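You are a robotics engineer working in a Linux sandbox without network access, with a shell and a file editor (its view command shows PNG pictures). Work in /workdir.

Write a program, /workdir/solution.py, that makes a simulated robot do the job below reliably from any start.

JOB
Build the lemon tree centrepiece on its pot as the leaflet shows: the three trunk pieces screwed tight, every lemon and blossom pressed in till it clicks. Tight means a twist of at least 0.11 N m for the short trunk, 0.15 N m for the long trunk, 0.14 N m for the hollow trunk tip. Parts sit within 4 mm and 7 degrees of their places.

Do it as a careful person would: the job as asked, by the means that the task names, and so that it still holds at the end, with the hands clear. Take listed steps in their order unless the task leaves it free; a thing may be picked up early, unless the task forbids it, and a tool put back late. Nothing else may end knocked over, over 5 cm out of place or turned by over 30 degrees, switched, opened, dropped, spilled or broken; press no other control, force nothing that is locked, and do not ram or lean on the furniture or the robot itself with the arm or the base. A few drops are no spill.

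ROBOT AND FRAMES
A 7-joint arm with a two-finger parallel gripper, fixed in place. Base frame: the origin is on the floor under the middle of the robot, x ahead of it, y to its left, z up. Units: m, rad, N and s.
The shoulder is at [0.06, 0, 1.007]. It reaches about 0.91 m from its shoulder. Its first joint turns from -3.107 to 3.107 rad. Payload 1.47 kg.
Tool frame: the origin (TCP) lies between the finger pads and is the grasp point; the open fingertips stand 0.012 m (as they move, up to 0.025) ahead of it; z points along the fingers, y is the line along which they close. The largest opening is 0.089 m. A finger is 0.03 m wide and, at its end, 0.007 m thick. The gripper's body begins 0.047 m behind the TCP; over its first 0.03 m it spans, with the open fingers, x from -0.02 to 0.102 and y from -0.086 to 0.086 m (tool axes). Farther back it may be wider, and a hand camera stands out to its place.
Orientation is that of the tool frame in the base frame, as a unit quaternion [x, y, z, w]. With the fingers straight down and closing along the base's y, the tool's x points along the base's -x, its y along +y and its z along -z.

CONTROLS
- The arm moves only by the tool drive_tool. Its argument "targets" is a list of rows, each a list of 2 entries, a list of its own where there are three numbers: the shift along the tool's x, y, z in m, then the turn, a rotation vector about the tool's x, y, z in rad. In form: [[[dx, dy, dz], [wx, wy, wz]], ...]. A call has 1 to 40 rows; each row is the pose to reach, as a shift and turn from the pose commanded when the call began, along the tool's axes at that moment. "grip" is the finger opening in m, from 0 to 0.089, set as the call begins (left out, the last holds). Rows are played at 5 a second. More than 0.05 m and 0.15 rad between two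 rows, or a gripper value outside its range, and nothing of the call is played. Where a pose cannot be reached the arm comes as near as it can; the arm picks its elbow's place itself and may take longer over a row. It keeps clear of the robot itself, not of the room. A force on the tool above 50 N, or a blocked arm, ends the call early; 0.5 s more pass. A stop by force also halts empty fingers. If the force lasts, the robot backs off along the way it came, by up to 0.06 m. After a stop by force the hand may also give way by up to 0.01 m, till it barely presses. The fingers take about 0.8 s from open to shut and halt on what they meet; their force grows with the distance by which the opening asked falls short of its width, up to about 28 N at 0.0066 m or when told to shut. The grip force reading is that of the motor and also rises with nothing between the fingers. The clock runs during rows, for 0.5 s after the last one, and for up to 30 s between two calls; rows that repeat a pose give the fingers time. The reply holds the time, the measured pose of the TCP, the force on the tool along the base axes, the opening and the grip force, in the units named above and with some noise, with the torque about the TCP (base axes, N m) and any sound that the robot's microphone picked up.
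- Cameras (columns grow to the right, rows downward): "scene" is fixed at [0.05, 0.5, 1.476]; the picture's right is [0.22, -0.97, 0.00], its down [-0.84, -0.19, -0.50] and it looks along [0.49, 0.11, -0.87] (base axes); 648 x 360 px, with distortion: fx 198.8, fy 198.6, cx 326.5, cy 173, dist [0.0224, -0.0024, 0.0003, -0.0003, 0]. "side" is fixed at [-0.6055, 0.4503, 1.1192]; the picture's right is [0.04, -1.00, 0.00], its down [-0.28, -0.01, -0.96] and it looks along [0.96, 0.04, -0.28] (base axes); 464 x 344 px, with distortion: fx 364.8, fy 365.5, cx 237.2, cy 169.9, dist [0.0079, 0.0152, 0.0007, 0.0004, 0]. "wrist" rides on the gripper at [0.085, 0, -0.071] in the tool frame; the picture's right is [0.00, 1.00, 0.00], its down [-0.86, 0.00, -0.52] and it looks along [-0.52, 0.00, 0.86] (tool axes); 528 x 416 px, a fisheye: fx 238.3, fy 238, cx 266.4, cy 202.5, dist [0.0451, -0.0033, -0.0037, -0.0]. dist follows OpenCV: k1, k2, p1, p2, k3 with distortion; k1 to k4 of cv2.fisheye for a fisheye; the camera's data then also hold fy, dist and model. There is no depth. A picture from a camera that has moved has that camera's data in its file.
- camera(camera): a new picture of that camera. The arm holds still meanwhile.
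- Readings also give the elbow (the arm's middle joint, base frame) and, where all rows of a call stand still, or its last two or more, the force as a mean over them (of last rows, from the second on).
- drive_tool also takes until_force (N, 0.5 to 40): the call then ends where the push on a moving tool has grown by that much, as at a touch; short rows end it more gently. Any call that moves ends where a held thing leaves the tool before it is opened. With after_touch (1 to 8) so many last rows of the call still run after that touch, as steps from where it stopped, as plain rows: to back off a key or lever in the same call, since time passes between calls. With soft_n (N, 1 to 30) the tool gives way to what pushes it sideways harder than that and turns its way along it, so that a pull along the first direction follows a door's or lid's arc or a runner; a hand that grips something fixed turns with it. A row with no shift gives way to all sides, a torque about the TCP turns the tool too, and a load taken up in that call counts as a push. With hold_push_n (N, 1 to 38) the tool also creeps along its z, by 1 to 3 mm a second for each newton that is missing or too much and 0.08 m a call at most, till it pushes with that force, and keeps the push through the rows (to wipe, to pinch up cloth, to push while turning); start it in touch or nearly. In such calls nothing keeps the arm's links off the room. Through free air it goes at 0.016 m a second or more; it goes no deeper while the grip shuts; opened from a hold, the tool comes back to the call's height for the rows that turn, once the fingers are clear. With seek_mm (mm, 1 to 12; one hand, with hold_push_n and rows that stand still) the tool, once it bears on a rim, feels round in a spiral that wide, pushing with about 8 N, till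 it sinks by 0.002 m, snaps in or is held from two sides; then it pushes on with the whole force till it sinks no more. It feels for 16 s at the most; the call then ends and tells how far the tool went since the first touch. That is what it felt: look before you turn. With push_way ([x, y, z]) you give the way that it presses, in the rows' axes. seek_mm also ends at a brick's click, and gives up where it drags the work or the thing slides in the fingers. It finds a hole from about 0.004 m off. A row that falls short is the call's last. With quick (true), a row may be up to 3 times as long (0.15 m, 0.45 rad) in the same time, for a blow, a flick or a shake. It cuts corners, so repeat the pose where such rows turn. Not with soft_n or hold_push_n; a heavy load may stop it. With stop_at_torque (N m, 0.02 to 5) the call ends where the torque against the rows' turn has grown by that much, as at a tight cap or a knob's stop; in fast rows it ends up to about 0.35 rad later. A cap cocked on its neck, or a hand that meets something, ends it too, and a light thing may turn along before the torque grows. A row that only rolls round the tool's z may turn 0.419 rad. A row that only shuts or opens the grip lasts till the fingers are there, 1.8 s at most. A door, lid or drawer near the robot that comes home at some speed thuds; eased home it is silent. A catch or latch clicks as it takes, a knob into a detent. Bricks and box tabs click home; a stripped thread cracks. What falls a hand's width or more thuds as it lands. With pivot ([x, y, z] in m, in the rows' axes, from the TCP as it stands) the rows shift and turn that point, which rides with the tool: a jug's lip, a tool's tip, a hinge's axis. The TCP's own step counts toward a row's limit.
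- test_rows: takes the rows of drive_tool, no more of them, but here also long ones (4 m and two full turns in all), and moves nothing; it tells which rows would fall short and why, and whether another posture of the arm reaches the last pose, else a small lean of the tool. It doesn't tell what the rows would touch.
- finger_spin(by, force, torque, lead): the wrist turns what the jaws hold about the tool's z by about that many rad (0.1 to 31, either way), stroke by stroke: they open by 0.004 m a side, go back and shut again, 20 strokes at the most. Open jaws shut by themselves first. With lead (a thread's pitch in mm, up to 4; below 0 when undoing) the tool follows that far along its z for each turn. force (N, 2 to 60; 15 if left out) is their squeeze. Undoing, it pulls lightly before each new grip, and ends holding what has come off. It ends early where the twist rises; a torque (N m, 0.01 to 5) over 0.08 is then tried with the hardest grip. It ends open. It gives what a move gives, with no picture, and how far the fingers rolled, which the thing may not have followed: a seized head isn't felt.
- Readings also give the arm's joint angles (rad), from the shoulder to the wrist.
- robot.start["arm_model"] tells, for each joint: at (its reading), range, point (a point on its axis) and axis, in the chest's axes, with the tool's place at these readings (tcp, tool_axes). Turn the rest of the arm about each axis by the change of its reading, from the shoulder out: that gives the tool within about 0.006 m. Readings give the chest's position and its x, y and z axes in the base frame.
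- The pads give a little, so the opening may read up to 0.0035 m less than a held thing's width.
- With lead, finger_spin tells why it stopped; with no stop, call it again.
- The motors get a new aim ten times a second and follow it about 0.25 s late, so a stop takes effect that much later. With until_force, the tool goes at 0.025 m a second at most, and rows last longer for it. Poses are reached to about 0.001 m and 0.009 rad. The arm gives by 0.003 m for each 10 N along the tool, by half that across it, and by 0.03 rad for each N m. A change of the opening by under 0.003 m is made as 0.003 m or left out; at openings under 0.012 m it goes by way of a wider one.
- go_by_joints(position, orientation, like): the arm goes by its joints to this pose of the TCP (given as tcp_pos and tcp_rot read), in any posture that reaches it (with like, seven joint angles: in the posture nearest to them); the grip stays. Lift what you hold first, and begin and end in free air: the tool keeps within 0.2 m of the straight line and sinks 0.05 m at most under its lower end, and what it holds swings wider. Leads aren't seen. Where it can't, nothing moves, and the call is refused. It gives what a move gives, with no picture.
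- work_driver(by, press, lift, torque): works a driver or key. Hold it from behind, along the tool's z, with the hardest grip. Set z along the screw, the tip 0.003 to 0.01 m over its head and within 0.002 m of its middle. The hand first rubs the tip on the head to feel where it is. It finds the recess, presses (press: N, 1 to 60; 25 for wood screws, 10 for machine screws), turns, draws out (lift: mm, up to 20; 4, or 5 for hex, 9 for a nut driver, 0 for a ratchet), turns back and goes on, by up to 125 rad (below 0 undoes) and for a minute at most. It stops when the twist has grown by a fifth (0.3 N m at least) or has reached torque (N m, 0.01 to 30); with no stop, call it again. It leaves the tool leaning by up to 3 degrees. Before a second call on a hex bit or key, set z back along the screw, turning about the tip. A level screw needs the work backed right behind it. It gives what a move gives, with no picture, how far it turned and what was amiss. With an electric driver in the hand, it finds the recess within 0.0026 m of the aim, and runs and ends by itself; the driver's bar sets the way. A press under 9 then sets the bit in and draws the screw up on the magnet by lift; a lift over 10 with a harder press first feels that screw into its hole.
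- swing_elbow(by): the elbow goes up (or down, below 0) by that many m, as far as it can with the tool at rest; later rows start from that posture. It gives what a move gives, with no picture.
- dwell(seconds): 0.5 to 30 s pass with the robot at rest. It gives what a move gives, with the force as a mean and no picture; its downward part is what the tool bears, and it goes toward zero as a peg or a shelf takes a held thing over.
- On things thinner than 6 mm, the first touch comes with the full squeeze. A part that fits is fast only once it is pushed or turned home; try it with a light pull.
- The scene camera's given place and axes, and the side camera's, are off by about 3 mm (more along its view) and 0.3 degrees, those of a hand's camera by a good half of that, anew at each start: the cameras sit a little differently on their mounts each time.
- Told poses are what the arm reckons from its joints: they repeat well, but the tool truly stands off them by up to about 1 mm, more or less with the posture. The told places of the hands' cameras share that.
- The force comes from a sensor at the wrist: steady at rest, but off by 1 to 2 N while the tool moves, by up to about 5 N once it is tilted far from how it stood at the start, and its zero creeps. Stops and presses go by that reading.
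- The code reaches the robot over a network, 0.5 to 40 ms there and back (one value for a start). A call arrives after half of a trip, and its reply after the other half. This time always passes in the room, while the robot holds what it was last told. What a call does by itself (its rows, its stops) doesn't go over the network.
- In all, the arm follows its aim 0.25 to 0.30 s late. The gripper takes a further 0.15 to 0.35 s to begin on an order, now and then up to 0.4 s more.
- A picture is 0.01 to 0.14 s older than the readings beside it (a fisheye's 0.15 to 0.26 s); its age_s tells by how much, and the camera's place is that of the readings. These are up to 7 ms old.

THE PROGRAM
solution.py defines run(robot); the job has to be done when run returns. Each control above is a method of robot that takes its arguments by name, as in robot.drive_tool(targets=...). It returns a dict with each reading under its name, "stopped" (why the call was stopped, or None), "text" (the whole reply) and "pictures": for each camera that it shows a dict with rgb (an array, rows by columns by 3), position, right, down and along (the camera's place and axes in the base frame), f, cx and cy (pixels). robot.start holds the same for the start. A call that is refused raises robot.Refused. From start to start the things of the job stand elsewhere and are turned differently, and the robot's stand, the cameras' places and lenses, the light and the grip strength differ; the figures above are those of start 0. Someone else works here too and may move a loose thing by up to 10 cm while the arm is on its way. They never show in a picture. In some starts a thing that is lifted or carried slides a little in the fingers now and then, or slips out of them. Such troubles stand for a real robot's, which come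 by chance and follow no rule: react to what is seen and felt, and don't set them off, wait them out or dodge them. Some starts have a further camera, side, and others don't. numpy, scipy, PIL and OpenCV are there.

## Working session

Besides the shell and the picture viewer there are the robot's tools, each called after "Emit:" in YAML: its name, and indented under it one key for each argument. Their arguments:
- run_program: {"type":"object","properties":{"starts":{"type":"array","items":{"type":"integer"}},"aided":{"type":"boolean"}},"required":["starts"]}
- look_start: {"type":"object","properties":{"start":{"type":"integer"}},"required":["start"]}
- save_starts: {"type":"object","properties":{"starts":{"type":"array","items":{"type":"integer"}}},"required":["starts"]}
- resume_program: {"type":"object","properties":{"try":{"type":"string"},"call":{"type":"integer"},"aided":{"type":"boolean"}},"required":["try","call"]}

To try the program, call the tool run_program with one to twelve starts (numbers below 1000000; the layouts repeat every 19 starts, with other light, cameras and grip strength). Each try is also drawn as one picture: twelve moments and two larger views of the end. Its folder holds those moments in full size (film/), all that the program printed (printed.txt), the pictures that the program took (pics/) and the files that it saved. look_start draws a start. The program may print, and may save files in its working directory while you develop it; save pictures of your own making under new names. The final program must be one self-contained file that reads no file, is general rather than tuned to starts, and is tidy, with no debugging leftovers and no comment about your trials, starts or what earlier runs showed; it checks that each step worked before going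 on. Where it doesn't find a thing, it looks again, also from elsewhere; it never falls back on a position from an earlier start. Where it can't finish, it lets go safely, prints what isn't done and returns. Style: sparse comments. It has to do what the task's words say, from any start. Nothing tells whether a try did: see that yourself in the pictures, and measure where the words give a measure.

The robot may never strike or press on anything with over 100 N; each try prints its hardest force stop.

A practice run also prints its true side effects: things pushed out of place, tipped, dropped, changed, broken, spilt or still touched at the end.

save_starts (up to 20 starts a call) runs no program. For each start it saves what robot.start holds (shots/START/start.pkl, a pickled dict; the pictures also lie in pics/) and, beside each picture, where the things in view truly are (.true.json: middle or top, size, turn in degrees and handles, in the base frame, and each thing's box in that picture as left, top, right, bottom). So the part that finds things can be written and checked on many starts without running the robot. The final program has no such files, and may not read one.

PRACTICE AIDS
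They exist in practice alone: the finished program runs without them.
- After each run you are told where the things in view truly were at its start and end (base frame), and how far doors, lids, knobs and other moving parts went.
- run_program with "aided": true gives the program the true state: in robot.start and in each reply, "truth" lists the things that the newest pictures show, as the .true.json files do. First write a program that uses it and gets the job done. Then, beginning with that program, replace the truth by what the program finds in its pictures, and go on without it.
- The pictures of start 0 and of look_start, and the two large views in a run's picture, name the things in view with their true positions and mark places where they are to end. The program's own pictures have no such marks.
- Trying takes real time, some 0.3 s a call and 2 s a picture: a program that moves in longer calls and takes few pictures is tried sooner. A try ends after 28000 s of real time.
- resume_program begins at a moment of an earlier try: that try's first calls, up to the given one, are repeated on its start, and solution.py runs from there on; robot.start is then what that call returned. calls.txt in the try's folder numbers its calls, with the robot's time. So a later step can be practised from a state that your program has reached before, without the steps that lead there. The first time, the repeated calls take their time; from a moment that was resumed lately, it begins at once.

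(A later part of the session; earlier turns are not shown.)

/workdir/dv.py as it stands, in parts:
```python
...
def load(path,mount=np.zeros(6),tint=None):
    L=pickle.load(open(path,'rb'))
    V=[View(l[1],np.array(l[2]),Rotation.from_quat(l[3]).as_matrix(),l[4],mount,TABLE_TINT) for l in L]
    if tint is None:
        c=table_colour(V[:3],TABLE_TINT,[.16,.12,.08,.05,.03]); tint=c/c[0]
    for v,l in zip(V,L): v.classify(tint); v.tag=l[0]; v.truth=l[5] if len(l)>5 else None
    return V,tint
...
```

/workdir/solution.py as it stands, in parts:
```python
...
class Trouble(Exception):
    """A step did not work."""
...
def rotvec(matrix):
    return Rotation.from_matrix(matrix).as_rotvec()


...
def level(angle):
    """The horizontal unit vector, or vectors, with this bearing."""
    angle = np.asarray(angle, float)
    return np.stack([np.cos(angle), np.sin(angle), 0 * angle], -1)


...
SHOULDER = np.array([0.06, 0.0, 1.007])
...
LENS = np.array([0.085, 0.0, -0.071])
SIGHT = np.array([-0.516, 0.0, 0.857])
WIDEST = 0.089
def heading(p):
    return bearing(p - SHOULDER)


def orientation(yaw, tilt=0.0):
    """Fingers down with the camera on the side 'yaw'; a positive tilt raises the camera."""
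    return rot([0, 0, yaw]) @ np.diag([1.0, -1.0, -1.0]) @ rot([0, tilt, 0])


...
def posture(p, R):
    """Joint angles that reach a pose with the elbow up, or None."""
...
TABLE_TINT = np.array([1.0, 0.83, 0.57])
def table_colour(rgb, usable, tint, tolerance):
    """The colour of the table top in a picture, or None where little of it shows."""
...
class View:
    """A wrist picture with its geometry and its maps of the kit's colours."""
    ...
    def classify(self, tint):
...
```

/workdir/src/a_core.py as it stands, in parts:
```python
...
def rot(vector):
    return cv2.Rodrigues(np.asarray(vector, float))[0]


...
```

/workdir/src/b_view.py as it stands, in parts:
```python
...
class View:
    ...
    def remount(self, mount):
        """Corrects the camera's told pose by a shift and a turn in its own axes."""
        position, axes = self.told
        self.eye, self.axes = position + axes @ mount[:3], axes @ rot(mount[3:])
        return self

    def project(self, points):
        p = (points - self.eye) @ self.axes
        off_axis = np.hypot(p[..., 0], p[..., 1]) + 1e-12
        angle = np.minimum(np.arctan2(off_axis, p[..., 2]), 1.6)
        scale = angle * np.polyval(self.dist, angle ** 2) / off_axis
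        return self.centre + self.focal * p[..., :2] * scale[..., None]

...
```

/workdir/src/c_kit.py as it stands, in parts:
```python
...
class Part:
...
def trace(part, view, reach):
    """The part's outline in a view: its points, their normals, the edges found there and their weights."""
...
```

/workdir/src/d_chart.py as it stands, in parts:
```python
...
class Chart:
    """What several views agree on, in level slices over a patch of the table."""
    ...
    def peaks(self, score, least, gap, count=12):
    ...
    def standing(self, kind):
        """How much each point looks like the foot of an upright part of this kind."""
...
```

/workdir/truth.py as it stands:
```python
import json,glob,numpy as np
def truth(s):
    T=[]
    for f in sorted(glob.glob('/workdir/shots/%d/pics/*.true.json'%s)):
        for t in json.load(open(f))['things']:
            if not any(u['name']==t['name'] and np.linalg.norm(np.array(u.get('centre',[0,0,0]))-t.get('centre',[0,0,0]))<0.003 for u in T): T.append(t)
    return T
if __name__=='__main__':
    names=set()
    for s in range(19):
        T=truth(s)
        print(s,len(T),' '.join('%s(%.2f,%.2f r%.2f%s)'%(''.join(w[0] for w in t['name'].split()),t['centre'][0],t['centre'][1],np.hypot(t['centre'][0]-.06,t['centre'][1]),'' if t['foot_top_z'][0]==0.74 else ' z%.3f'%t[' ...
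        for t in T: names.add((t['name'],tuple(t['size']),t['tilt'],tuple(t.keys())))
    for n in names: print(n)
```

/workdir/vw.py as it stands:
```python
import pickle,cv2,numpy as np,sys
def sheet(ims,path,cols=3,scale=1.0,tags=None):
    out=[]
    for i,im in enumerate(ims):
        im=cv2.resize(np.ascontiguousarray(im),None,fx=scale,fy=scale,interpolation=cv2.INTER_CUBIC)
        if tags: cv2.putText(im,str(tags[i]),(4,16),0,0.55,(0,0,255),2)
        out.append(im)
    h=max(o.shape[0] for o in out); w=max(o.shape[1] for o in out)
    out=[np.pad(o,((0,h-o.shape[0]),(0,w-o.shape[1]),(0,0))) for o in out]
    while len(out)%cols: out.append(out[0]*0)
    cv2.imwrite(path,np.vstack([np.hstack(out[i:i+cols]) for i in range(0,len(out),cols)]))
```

```bash
cd /workdir
cat > src/e_hand.py <<'E'


# ---------------------------------------------------------------- the hand

STILL = [[0.0] * 3] * 2


class Hand:
    """The robot's controls in base coordinates."""

    def __init__(self, robot):
        self.robot, self.reading = robot, robot.start
        self.mount, self.tint = np.zeros(6), TABLE_TINT
        self.sounds = []

    @property
    def p(self):
        return np.array(self.reading["tcp_pos"])

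    @property
    def R(self):
        return Rotation.from_quat(self.reading["tcp_rot"]).as_matrix()

    @property
    def width(self):
        return self.reading["width"]

    @property
    def force(self):
        return np.array(self.reading["force"])

    @property
    def joints(self):
        return np.array(self.reading["joint angles"])

    def call(self, control, **arguments):
        try:
            self.reading = getattr(self.robot, control)(**arguments)
        except self.robot.Refused as refusal:
            raise Trouble(f"{control} was refused: {refusal}")
        self.sounds += [line for line in self.reading["text"].splitlines() if line.startswith("heard")]
        return self.reading["stopped"]

    def jump(self, p, R):
        q = posture(p, R)
        if q is None:
            raise Trouble("a pose is out of reach")
        if self.call("go_by_joints", position=p.tolist(), orientation=Rotation.from_matrix(R).as_quat().tolist(),
                     like=q.tolist()):
            raise Trouble("the arm was stopped on its way")

    def shift(self, *legs, turn=np.zeros(3), step=0.03, rest=0, **options):
        """Moves by each of these shifts in turn; tells whether something stopped it."""
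        points = [np.zeros(3)]
        for leg in legs:
            count = int(max(np.linalg.norm(leg) / step, np.linalg.norm(turn) / 0.12)) + 1
            points += list(np.linspace(points[-1], points[-1] + leg, count + 1)[1:])
        turns = np.linspace(np.zeros(3), turn, len(points))
        rows = [[(p @ self.R).tolist(), (w @ self.R).tolist()] for p, w in zip(points[1:], turns[1:])]
        return self.call("drive_tool", targets=rows + rows[-1:] * rest, **options)

    def go(self, p, R=None, **options):
        return self.shift(p - self.p, turn=np.zeros(3) if R is None else rotvec(R @ self.R.T), **options)

    def settle(self, p, R, tolerance=0.0002):
        for _ in range(4):
            if np.linalg.norm(p - self.p) < tolerance and np.linalg.norm(rotvec(R @ self.R.T)) < 15 * tolerance:
                return
            self.go(p, R, rest=1)

    def grip(self, width):
        self.call("drive_tool", targets=[STILL], grip=float(min(width, WIDEST)))

    def look(self):
        self.call("dwell", seconds=0.5)
        picture = self.robot.camera(camera="wrist")["pictures"]["wrist"]
        return View(picture, self.p, self.R, self.width, self.mount, self.tint)
E
cat > devtail.py <<'E'


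# ================= dev harness
import pickle, traceback, time
np.set_printoptions(precision=4, suppress=True, linewidth=220)
_log = open("log.txt", "w"); _meta = []; _state = {"n": 0, "truth": None}
def note(*a): _log.write("#%d " % _state["n"] + " ".join(map(str, a)) + "\n"); _log.flush()
def mm(v): return np.round(np.asarray(v) * 1e3, 1)
_print = print
def print(*a): note("PRINT", *a); _print(*a)
_KNOWN = ('time_s','tcp_pos','tcp_rot','force','ft_torque','width','grasp_force','joint angles','elbow','chest position','chest axes',"joints allow a turn about the tool's z of",'mean force','stopped')
class Spy:
    def __init__(s, robot): s.r = robot; s.start = robot.start; s.Refused = robot.Refused
    def __getattr__(s, name):
        def call(**k):
            try: r = getattr(s.r, name)(**k)
            except s.Refused as e: note("   REFUSED", name, e); raise
            _state["n"] += 1
            if name == "camera": _state["truth"] = r.get("truth"); return r
            if name != "test_rows":
                extra = [l[:130] for l in r["text"].split("\n") if l.split(":")[0] not in _KNOWN]
                opts = {a: b for a, b in k.items() if a not in ("targets", "position", "orientation", "like", "seconds")}
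                if name != "dwell" or extra:
                    note("  >", name[:5], opts or "", "t%.0f" % r["time_s"], r["tcp_pos"], "F", r["force"], "T", r["ft_torque"], "w", r["width"], r["grasp_force"], (r["stopped"] or "")[:70], extra or "")
            return r
        return call
_look = Hand.look
def _spy_look(self, *a, **k):
    v = _look(self, *a, **k); v.n = _state["n"]; v.truth = _state["truth"]
    _meta.append((v.n, self.p, self.R, self.width, self.mount.copy(), self.tint, v.truth)); return v
Hand.look = _spy_look
_run = run
def run(robot):
    t0 = time.time()
    try: _run(Spy(robot))
    except BaseException: note(traceback.format_exc()); raise
    finally: pickle.dump(_meta, open("meta.pkl", "wb")); note("END real %.0f s" % (time.time() - t0))
E
cat > build.sh <<'E'
#!/bin/bash
# build.sh final | build.sh dev [extra files]
cd /workdir
if [ "$1" = final ]; then cat src/[a-z]_*.py | grep -v '  # DEV$' > solution.py; else shift; cat src/[a-z]_*.py "$@" devtail.py > solution.py; fi
python3 -c "import ast;ast.parse(open('solution.py').read())" && wc -l solution.py
E
chmod +x build.sh
cat > x7.py <<'E'
def run(robot):
    h=Hand(robot)
    def at(hd,r,z): return np.r_[(SHOULDER+r*level(hd))[:2],z]
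    V=[]
    for a in (-.7,0,.7): h.jump(at(a,.38,1.05),orientation(a+2.9)); V.append(h.look())
    c=table_colour(V,TABLE_TINT,[.16,.12,.08,.05,.03]); h.tint=c/c[0]
    for v in V: v.classify(h.tint)
    C=Chart(V,(.4,0),.7,.005); b,_=next(C.peaks(C.standing(POT),.3,.1)); pot=fit(Part(POT,b),V,[.004,.004,0,0,0,0]); H=heading(b)
    def snap():
        pic=robot.camera(camera="wrist")["pictures"]["wrist"]; v=View(pic,h.p,h.R,h.width,h.mount,h.tint); return mm(fit(pot,[v],[.004,.004,0,0,0,0]).base-pot.base)[:2],pic['age_s']
    for z,rels in ((1.0,(2.4,.8,-.8,-2.4)),(.9,(-2.4,-.8,.8,2.4))):
        for rel in rels:
            p=np.r_[pot.base[:2],z]; R=orientation(H+rel); h.jump(p,R); e0=mm(h.p-p); a=snap(); v=h.look()
            note('cal',e0,mm(h.p-p),a,mm(fit(pot,[v],[.004,.004,0,0,0,0]).base-pot.base)[:2])
    for rel,tilt,d,off in ((1.5,0,.2,.08),(1.5,0,.2,-.08),(.3,.45,.2,0),(-2.8,-.4,.22,0)):
        R=orientation(H+rel,tilt); p=pot.at(.069)-R@(LENS+d*SIGHT+[0,off,0]); h.jump(p,R); h.look()
    p=np.r_[pot.base[:2],.9]; R=orientation(H+1); h.jump(p,R)
    for d in ([0,0,0],[0,0,0],[0,0,0],[.0003,0,0],[.0003,.0003,0],[-.0004,0,0],[0,0,-.03],[0,0,-.03],[0,0,-.028],[.0007,0,-.03],[0,0,.05],[0,0,.05]):
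        h.go(p+d,R,rest=1); e=mm(h.p-p-d); h.call('dwell',seconds=.5); note('go',mm(d),e,mm(h.p-p-d),mm(rotvec(h.R@R.T)),h.force)
E
./build.sh dev x7.py
```

```text
589 solution.py
```

Emit:
run_program:
  starts: [27,32]

```text
start 27: the program ran to its end; ended at 83 s after 78 calls; force stops 0; side effects: none; picture: runs/010_start27/film.png
truly, at the start (base frame, m): large leaf wreath middle [0.746, 0.46, 0.755], turned -110.0 degrees; small leaf wreath middle [0.36, 0.622, 0.755], turned 142.0 degrees; short trunk middle [0.503, 0.351, 0.779], turned 166.0 degrees; long trunk middle [0.47, 0.312, 0.793], turned -16.0 degrees; hollow trunk tip middle [0.35, 0.185, 0.763], turned 76.0 degrees; lemon pick middle [0.134, 0.763, 0.777], turned -17.0 degrees; lemon pick middle [0.04, 0.526, 0.777], turned 56.0 degrees; lemon pick middle [0.209, 0.641, 0.777], turned -175.0 degrees; lemon pick middle [0.296, 0.473, 0.777], turned -44.0 degrees; lemon pick middle [0.141, 0.382, 0.777], turned -101.0 degrees; lemon pick middle [0.303, 0.738, 0.777], turned 1.0 degrees; lemon pick middle [0.343, 0.324, 0.777], turned 18.0 degrees; blossom pick middle [0.687, 0.002, 0.765], turned -83.0 degrees; blossom pick middle [0.431, 0.208, 0.765], turned 25.0 degrees; blossom pick middle [0.593, -0.009, 0.765], turned 67.0 degrees; blossom pick middle [0.423, 0.132, 0.765], turned 54.0 degrees
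truly, at the end (base frame, m): large leaf wreath middle [0.746, 0.46, 0.755], turned -110.0 degrees; small leaf wreath middle [0.36, 0.622, 0.755], turned 142.0 degrees; short trunk middle [0.503, 0.351, 0.779], turned 166.0 degrees; long trunk middle [0.47, 0.312, 0.793], turned -16.0 degrees; hollow trunk tip middle [0.35, 0.185, 0.763], turned 76.0 degrees; lemon pick middle [0.134, 0.763, 0.777], turned -17.0 degrees; lemon pick middle [0.04, 0.526, 0.777], turned 56.0 degrees; lemon pick middle [0.209, 0.641, 0.777], turned -175.0 degrees; lemon pick middle [0.296, 0.473, 0.777], turned -44.0 degrees; lemon pick middle [0.141, 0.382, 0.777], turned -101.0 degrees; lemon pick middle [0.303, 0.738, 0.777], turned 1.0 degrees; lemon pick middle [0.343, 0.324, 0.777], turned 18.0 degrees; blossom pick middle [0.687, 0.002, 0.765], turned -83.0 degrees; blossom pick middle [0.431, 0.208, 0.765], turned 25.0 degrees; blossom pick middle [0.593, -0.009, 0.765], turned 67.0 degrees; blossom pick middle [0.423, 0.132, 0.765], turned 54.0 degrees

start 32: the program ran to its end; ended at 83 s after 78 calls; force stops 0; side effects: none; picture: runs/010_start32/film.png
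truly, at the start (base frame, m): large leaf wreath middle [0.699, -0.199, 0.755], turned 178.0 degrees; small leaf wreath middle [0.576, 0.452, 0.755], turned 8.0 degrees; short trunk middle [0.367, -0.246, 0.779], turned -80.0 degrees; long trunk middle [0.466, 0.09, 0.793], turned -54.0 degrees; hollow trunk tip middle [0.609, 0.011, 0.763], turned 118.0 degrees; lemon pick middle [0.452, 0.327, 0.777], turned -16.0 degrees; lemon pick middle [0.351, 0.532, 0.783], turned -90.0 degrees; lemon pick middle [0.351, 0.458, 0.783], turned -90.0 degrees; lemon pick middle [0.345, 0.129, 0.777], turned 100.0 degrees; lemon pick middle [0.427, 0.532, 0.783], turned -90.0 degrees; lemon pick middle [0.335, 0.231, 0.777], turned 31.0 degrees; lemon pick middle [0.63, 0.641, 0.777], turned 109.0 degrees; blossom pick middle [0.466, -0.105, 0.765], turned -162.0 degrees; blossom pick middle [0.387, 0.004, 0.765], turned 160.0 degrees; blossom pick middle [0.476, -0.033, 0.765], turned 156.0 degrees; blossom pick middle [0.514, 0.041, 0.765], turned 178.0 degrees
truly, at the end (base frame, m): large leaf wreath middle [0.699, -0.199, 0.755], turned 178.0 degrees; small leaf wreath middle [0.576, 0.452, 0.755], turned 8.0 degrees; short trunk middle [0.367, -0.246, 0.779], turned -80.0 degrees; long trunk middle [0.466, 0.09, 0.793], turned -54.0 degrees; hollow trunk tip middle [0.609, 0.011, 0.763], turned 118.0 degrees; lemon pick middle [0.452, 0.327, 0.777], turned -16.0 degrees; lemon pick middle [0.351, 0.532, 0.783], turned -90.0 degrees; lemon pick middle [0.351, 0.458, 0.783], turned -90.0 degrees; lemon pick middle [0.345, 0.129, 0.777], turned 100.0 degrees; lemon pick middle [0.427, 0.532, 0.783], turned -90.0 degrees; lemon pick middle [0.335, 0.231, 0.777], turned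 31.0 degrees; lemon pick middle [0.63, 0.641, 0.777], turned 109.0 degrees; blossom pick middle [0.466, -0.105, 0.765], turned -162.0 degrees; blossom pick middle [0.387, 0.004, 0.765], turned 160.0 degrees; blossom pick middle [0.476, -0.033, 0.765], turned 156.0 degrees; blossom pick middle [0.514, 0.041, 0.765], turned 178.0 degrees
```

```bash
cd /workdir && grep -v '  >' runs/010_start32/log.txt; grep -v '  >' runs/010_start27/log.txt | head -8; python3 -c "
from truth import truth
for t in truth(13)[:5]: print(t['name'],t['centre'])"; ls runs/010_start32/pics | head -12 | tr '\n' ' '; head -5 runs/010_start32/calls.txt | cut -c1-150; cat runs/010_start32/pics/003_wrist.json | tr -d ' \n'
```

```text
#13 cal [ 0.5 -0.6 -0.2] [-0.5 -0.2  0.2] (array([0.8, 0.7]), 0.225) [0.1 0.7]
#17 cal [-0.1 -0.4  0.2] [ 0.  -0.4  0.3] (array([4.6, 2.1]), 0.255) [4.7 2.3]
#21 cal [-0.1 -0.4  0.3] [-0.1 -0.3  0.3] (array([ 6.9, -2.2]), 0.229) [ 6.9 -2.2]
#25 cal [ 0.3 -0.3  0.1] [ 0.3 -0.2  0.2] (array([ 2., -4.]), 0.246) [ 2.  -3.9]
#29 cal [0.2 0.1 0. ] [0.2 0.1 0.1] (array([ 2.1, -4. ]), 0.246) [ 2.1 -3.5]
#33 cal [-0.1  0.1  0. ] [-0.1  0.   0. ] (array([ 6.3, -2.7]), 0.253) [ 6.2 -2.3]
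#37 cal [0.2 0.4 0.1] [0.  0.1 0. ] (array([5. , 2.3]), 0.25) [4.9 2.1]
#41 cal [ 0.1 -0.2  0. ] [ 0.  -0.1  0.1] (array([0. , 0.4]), 0.247) [0.6 0.8]
#56 go [0. 0. 0.] [-0.1 -0.1 -0.2] [-0.1 -0.1 -0.2] [-1.3  1.5 -3.1] [-0.1 -0.1  0.1]
#58 go [0. 0. 0.] [ 0.  -0.1  0. ] [ 0.1 -0.1  0. ] [ 1.1 -4.3  1.2] [ 0.  -0.1  0.1]
#60 go [0. 0. 0.] [ 0.1 -0.1  0. ] [ 0.1 -0.1  0. ] [ 1.1 -4.3  1.2] [-0.2 -0.2  0. ]
#62 go [0.3 0.  0. ] [-0.1 -0.1  0. ] [-0.1 -0.1  0. ] [-2.3  8.7  2.5] [0.1 0.2 0.2]
#64 go [0.3 0.3 0. ] [0.2 0.5 0.3] [0.2 0.4 0.2] [ 1.1 -4.3  2.5] [0.2 0.1 0.2]
#66 go [-0.4  0.   0. ] [ 0.3 -0.4  0.1] [ 0.3 -0.3  0.1] [ 1.1 -4.3 -7.4] [0.4 0.4 0.2]
#68 go [  0.   0. -30.] [-1.4 -0.2  0.1] [-1.4 -0.3  0.3] [-2.3  8.7  2.5] [0.  0.  0.4]
#70 go [  0.   0. -30.] [ 0.7  0.2 -0.6] [ 0.7  0.2 -0.5] [ 1.1 -4.3  2.5] [0.1 0.1 0.1]
#72 go [  0.   0. -28.] [ 0.1 -0.7  0.1] [ 0.  -0.5  0.1] [ 1.1 -4.3  2.5] [ 0.  -0.1  0.1]
#74 go [  0.7   0.  -30. ] [0.  0.3 0.1] [0.  0.3 0.3] [-2.3  8.7 -7.4] [-0.1  0.1  0.2]
#76 go [ 0.  0. 50.] [-0.9 -0.6  0.1] [-0.8 -0.5 -0.3] [-1.5 -1.3  2.5] [-0.3  0.1 -0.2]
#78 go [ 0.  0. 50.] [ 0.6  0.  -0.4] [ 0.5 -0.1 -0.4] [-1.5 -1.3  2.5] [-0.3  0.1 -0.2]
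#78 END real 65 s
#13 cal [ 0.1 -0.2  0.5] [ 0.4 -0.2 -0.4] (array([0.8, 4.1]), 0.243) [-0.2  1.5]
#17 cal [ 0.5 -0.4  0. ] [ 0.5 -0.4  0. ] (array([-2.4,  2.4]), 0.239) [-2.4  2.4]
#21 cal [ 0.  -0.  -0.4] [ 0.   0.1 -0.4] (array([-1.7,  5.2]), 0.221) [-1.5  5.1]
#25 cal [0.3 0.1 0. ] [ 0.3  0.1 -0.2] (array([1.7, 3.9]), 0.236) [0.9 3.7]
#29 cal [ 0.  -0.3  0.3] [-0.2 -0.4  0. ] (array([1.2, 3.6]), 0.217) [0.7 3.3]
#33 cal [-0.4  0.4 -0.2] [-0.2  0.2 -0.2] (array([-2. ,  5.9]), 0.242) [-1.1  4.9]
#37 cal [ 0.1 -0.1  0. ] [ 0.1 -0.  -0.2] (array([-3. ,  2.7]), 0.234) [-2.7  2.9]
#41 cal [-0.1  0.2 -0.3] [-0.1  0.3 -0.3] (array([-1.3,  1.7]), 0.239) [-0.8  1.3]
large leaf wreath [0.699, -0.199, 0.755]
small leaf wreath [0.576, 0.452, 0.755]
short trunk [0.367, -0.246, 0.779]
long trunk [0.466, 0.09, 0.793]
hollow trunk tip [0.609, 0.011, 0.763]
000_scene.json 000_scene.png 000_side.json 000_side.png 000_wrist.json 000_wrist.png 004_wrist.json 004_wrist.png 007_wrist.json 007_wrist.png 011_wrist.json 011_wrist.png 1 6.5 s go_by_joints
2 7.6 s dwell
3 7.6 s camera
4 9.1 s go_by_joints
5 10.2 s dwellcat: runs/010_start32/pics/003_wrist.json: No such file or directory
```

```bash
cd /workdir && ls runs/010_start32/pics | grep wrist.png | tr '\n' ' '; grep camera runs/010_start32/calls.txt | cut -d' ' -f1 | tr '\n' ' '; echo; cat runs/010_start32/pics/004_wrist.json | tr -d ' \n'; echo; python3 - <<'E'
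from dv import *
for f in ('runs/009_start32/log.pkl',):
    L=pickle.load(open(f,'rb'))
    for l in L[8:20]:
        p=l[1]; A=np.array([p['right'],p['down'],p['along']]).T; R=Rotation.from_quat(l[3]).as_matrix()
        if l is L[8]: M=R.T@A; print(p['position'],p['right'],l[2],l[3])
        print(l[3],(rotvec((R.T@A)@M.T)*1e3).round(1),(R.T@(np.array(p['position'])-l[2])*1e3).round(1))
print(M)
E
```

```text
000_wrist.png 004_wrist.png 007_wrist.png 011_wrist.png 013_wrist.png 015_wrist.png 018_wrist.png 020_wrist.png 022_wrist.png 024_wrist.png 027_wrist.png 029_wrist.png 031_wrist.png 033_wrist.png 036_wrist.png 038_wrist.png 040_wrist.png 042_wrist.png 045_wrist.png 047_wrist.png 050_wrist.png 054_wrist.png 057_wrist.png 061_wrist.png 3 6 9 11 13 15 17 19 21 23 25 27 29 31 33 35 37 39 41 44 47 50 53 
{"position":[0.3012,-0.1762,1.1201],"right":[0.8112,0.5848,0.0025],"down":[0.4991,-0.6945,0.5183],"along":[0.3049,-0.4192,-0.8552],"f":238.3,"cx":266.4,"cy":202.5,"fy":238.0,"dist":[0.0451,-0.0033,-0.0037,-0.0],"model":"fisheye","age_s":0.222}
[ 0.6597 -0.2263  1.1521] [-0.3517 -0.9361  0.004 ] [0.6024, -0.2053, 1.0597] [0.973, -0.177, 0.145, 0.027]
[0.973, -0.177, 0.145, 0.027] [-0.  0.  0.] [ 85.3  -0.4 -70.6]
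[0.985, 0.083, 0.148, -0.012] [ 1.7 -2.3  0.2] [ 85.7   0.2 -70.3]
[0.928, 0.341, 0.141, -0.05] [ 4.1 -2.7  2.8] [ 85.6   0.8 -70.2]
[0.804, 0.575, 0.122, -0.085] [ 5.4 -2.4  0.4] [ 85.2   0.9 -70.3]
[-0.326, 0.924, 0.066, 0.187] [2.2 2.  0.6] [ 84.8  -0.4 -70.2]
[-0.635, 0.772, 0.002, -0.002] [ 2.1  2.  -0. ] [ 84.9  -0.7 -70.8]
[0.875, -0.483, 0.002, 0.001] [0.3 0.5 1.5] [ 85.3  -0.5 -70.4]
[0.976, 0.219, -0.001, 0.001] [ 1.5 -0.5  0.8] [ 85.9   0.5 -70.8]
[0.869, 0.441, 0.2, -0.1] [ 3.2 -2.1  0.9] [ 84.9   0.5 -70.1]
[0.586, 0.81, -0.001, -0.002] [ 3.8 -1.   0.7] [ 85.    0.5 -70.2]
[0.249, 0.969, 0.001, 0.0] [4.3 1.4 0.9] [ 84.2   0.5 -70.7]
[-0.098, 0.995, 0.0, -0.003] [3.  1.2 2. ] [ 84.5  -0.2 -70.5]
[[ 0.0015 -0.8557 -0.5175]
 [ 1.      0.0001  0.0028]
 [-0.0025 -0.5175  0.8556]]
```

```bash
cd /workdir && cat >> dv.py <<'E'
import json,os
def loadrun(d,only=None):
    if not os.path.isdir(d): d=glob.glob('/workdir/runs/*'+d)[-1]
    meta=pickle.load(open(d+'/meta.pkl','rb'))
    calls=[int(l.split()[0]) for l in open(d+'/calls.txt') if 'camera' in l]
    files=sorted(glob.glob(d+'/pics/*_wrist.png'),key=lambda f:int(os.path.basename(f).split('_')[0]))[1:]
    assert len(calls)==len(files),(len(calls),len(files))
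    F=dict(zip(calls,files)); V={}
    for n,p,R,w,mount,tint,tr in meta:
        if only is not None and not only[0]<=n<=only[1]: continue
        pic=json.load(open(F[n][:-4]+'.json')); pic['rgb']=cv2.imread(F[n])[...,::-1]
        v=View(pic,p,R,w,meta[-1][4],meta[-1][5]); v.n=n; v.truth=tr; v.width=w; V[n]=v
    return V
E
python3 - <<'E'
from dv import *
V=loadrun('010_start32')
M=None
for v in V.values():
    A=v.told[1]; R=v.tool
    if M is None: M=R.T@A
    print(v.n,(rotvec((R.T@A)@M.T)*1e3).round(1),(R.T@(v.told[0]-v.tcp)*1e3).round(1))
E
```

```text
3 [0. 0. 0.] [ 84.6   0.5 -70.6]
6 [-2.5  1.6 -0.5] [ 84.7   0.2 -70.7]
9 [-1.5  1.3 -2.5] [ 84.6  -0.1 -70.8]
13 [-0.9  1.7 -1.9] [ 84.3   0.4 -70.4]
17 [-0.8 -1.8 -0.2] [ 85.3   0.8 -70.4]
21 [-5.7 -0.9 -2.6] [ 86.   -0.6 -70.4]
25 [-3.8  2.1 -0.8] [ 84.6  -0.8 -70.6]
29 [-3.3  1.6 -0.6] [ 84.9  -0.7 -70.4]
33 [-6.  -1.1 -1.7] [ 85.7  -0.1 -70.7]
37 [-1.2 -2.2 -1. ] [ 85.1   0.7 -70.6]
41 [ 0.2  1.9 -1.6] [ 84.3   0.3 -70.5]
44 [ 0.  -1.7 -1.6] [ 85.1   0.9 -70.5]
47 [ 0.  -1.3 -1.6] [ 84.7   0.6 -70.4]
50 [-2.1 -4.1 -0.5] [ 85.3   0.3 -70.2]
53 [-4.8  1.5 -1.1] [ 84.8  -0.6 -70.3]
```

```bash
cd /workdir && cat > t3.py <<'E'
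from dv import *
import sys
M0=np.array([[0,1,0],[-SIGHT[2],0,SIGHT[0]],SIGHT]).T; M0=M0/np.linalg.norm(M0,axis=0)
def bundle(V,pot):
    x=np.r_[np.zeros(6),pot.base]
    for reach in (9,6,3,2,2):
        for v in V: v.remount(x[:6])
        p=Part(POT,x[6:]); T=[trace(p,v,reach) for v in V]
        def res(x,raw=False):
            o=[((v.remount(x[:6]).project(x[6:]+t[0])-t[2])*t[1]).sum(1)*(t[3]>.5) for v,t in zip(V,T)]
            return o if raw else np.concatenate(o)
        x=least_squares(res,x,loss='cauchy',f_scale=reach/5,x_scale=1e-3).x
    r=res(x,True); print('  ',(x[:6]*1e3).round(1),x[6:],np.round([np.median(abs(a))*1.48 for a in r],2))
    return x
for run in sys.argv[1:]:
    V=list(loadrun(run).values())
    print(run)
    # base-frame discrepancy
    def f(x):
        return np.concatenate([np.r_[(v.tcp+v.tool@x[:3]+x[3:6]-v.told[0]),.2*rotvec(rot(x[6:9])@v.tool@M0@rot(x[9:12])@v.told[1].T)] for v in V])
    s=least_squares(f,np.r_[LENS,np.zeros(9)]); print((s.x*1e3).round(2)); print((s.fun.reshape(-1,6)*[1e3,1e3,1e3,5e3,5e3,5e3]).std(0))
    C=Chart(V[:3],(.4,0),.7,.005); b,_=next(C.peaks(C.standing(POT),.3,.1)); pot=Part(POT,b)
    bundle(V[3:],pot)
    for v in V: v.told=(v.tcp+v.tool@LENS,v.tool@M0)
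    bundle(V[3:],pot)
E
python3 t3.py 010_start32 010_start27
```

```text
010_start32
[ 85.09   0.   -71.03   0.74   0.03  -0.5   -1.67   2.04   2.88  -1.44  -1.36   2.21]
[0.1665 0.156  0.1348 0.7666 0.5622 0.7684]
   [-0.9  1.4  4.8 -1.5  2.5  0.3] [0.5142 0.2109 0.739 ] [0.15 0.26 0.19 0.17 0.23 0.2  0.15 0.16 0.2  0.27 0.19 0.  ]
   [-1.1  1.9  4.5 -1.3  3.5 -1.7] [0.5139 0.2113 0.7397] [0.16 0.18 0.15 0.17 0.17 0.32 0.16 0.13 0.36 0.2  0.37 0.  ]
010_start27
[ 85.02  -0.01 -70.51   0.42   0.22   0.03   0.44  -0.93  -3.21  -1.67   0.79  -1.8 ]
[0.1519 0.1154 0.1391 0.6381 0.5984 0.8995]
   [ 1.8  0.5 -2.3  2.1  0.2 -1.3] [0.4272 0.4416 0.7392] [0.11 0.2  0.19 0.15 0.17 0.16 0.16 0.13 0.19 0.04 0.19 0.  ]
   [ 2.  -0.2 -1.9 -1.4 -1.7  1. ] [0.4265 0.4413 0.7392] [0.16 0.2  0.2  0.19 0.17 0.14 0.16 0.13 0.34 0.18 0.26 0.  ]
```

```bash
cd /workdir && cat > t3.py <<'E'
from dv import *
import sys
M0=np.array([[0,1,0],[-SIGHT[2],0,SIGHT[0]],SIGHT]).T; M0=M0/np.linalg.norm(M0,axis=0)
def bundle(V,pot,free):
    x=np.r_[np.zeros(6),pot.base,0,0,0]
    def put(v,x):
        R=rot(x[9:]*free)@v.tool; v.told=(v.tcp+R@LENS,R@M0); return v.remount(x[:6])
    for reach in (9,6,3,2,2):
        for v in V: put(v,x)
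        p=Part(POT,x[6:9]); T=[trace(p,v,reach) for v in V]
        def res(x,raw=False):
            o=[((put(v,x).project(x[6:9]+t[0])-t[2])*t[1]).sum(1)*(t[3]>.5) for v,t in zip(V,T)]
            return o if raw else np.r_[np.concatenate(o),x[9:]*10]
        x=least_squares(res,x,loss='cauchy',f_scale=reach/5,x_scale=1e-3).x
    r=res(x,True); print('  ',(x[:6]*1e3).round(1),x[6:9],(x[9:]*1e3).round(1),np.round([np.median(abs(a))*1.48 for a in r],2))
    return x
for run in sys.argv[1:]:
    V=list(loadrun(run).values())
    C=Chart(V[:3],(.4,0),.7,.005); b,_=next(C.peaks(C.standing(POT),.3,.1)); pot=Part(POT,b)
    for free in (0,1): bundle(V[1:-1],pot,free)
E
python3 t3.py 010_start32 010_start27
```

```text
   [-1.3  1.9  4.1 -2.4  4.5 -1.2] [0.5139 0.2113 0.7402] [0. 0. 0.] [0.52 0.46 0.19 0.3  0.13 0.16 0.15 0.35 0.16 0.12 0.32 0.24 0.32]
   [-0.5  1.9  4.1 -2.4 -0.3  4.9] [0.5139 0.2116 0.7402] [ 2.3 -0.7  7.9] [0.33 0.42 0.21 0.18 0.17 0.17 0.13 0.16 0.13 0.12 0.39 0.28 0.21]
   [ 2.1 -0.3 -1.5 -1.4 -1.8 -0.3] [0.4265 0.4413 0.7388] [0. 0. 0.] [0.48 0.04 0.15 0.16 0.26 0.2  0.18 0.13 0.18 0.14 0.36 0.22 0.19]
   [ 1.6 -0.3 -1.6 -1.5  0.5 -2.5] [0.4263 0.441  0.7389] [-1.8  1.5 -3.7] [0.22 0.15 0.1  0.14 0.19 0.14 0.13 0.1  0.17 0.16 0.4  0.16 0.13]
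```

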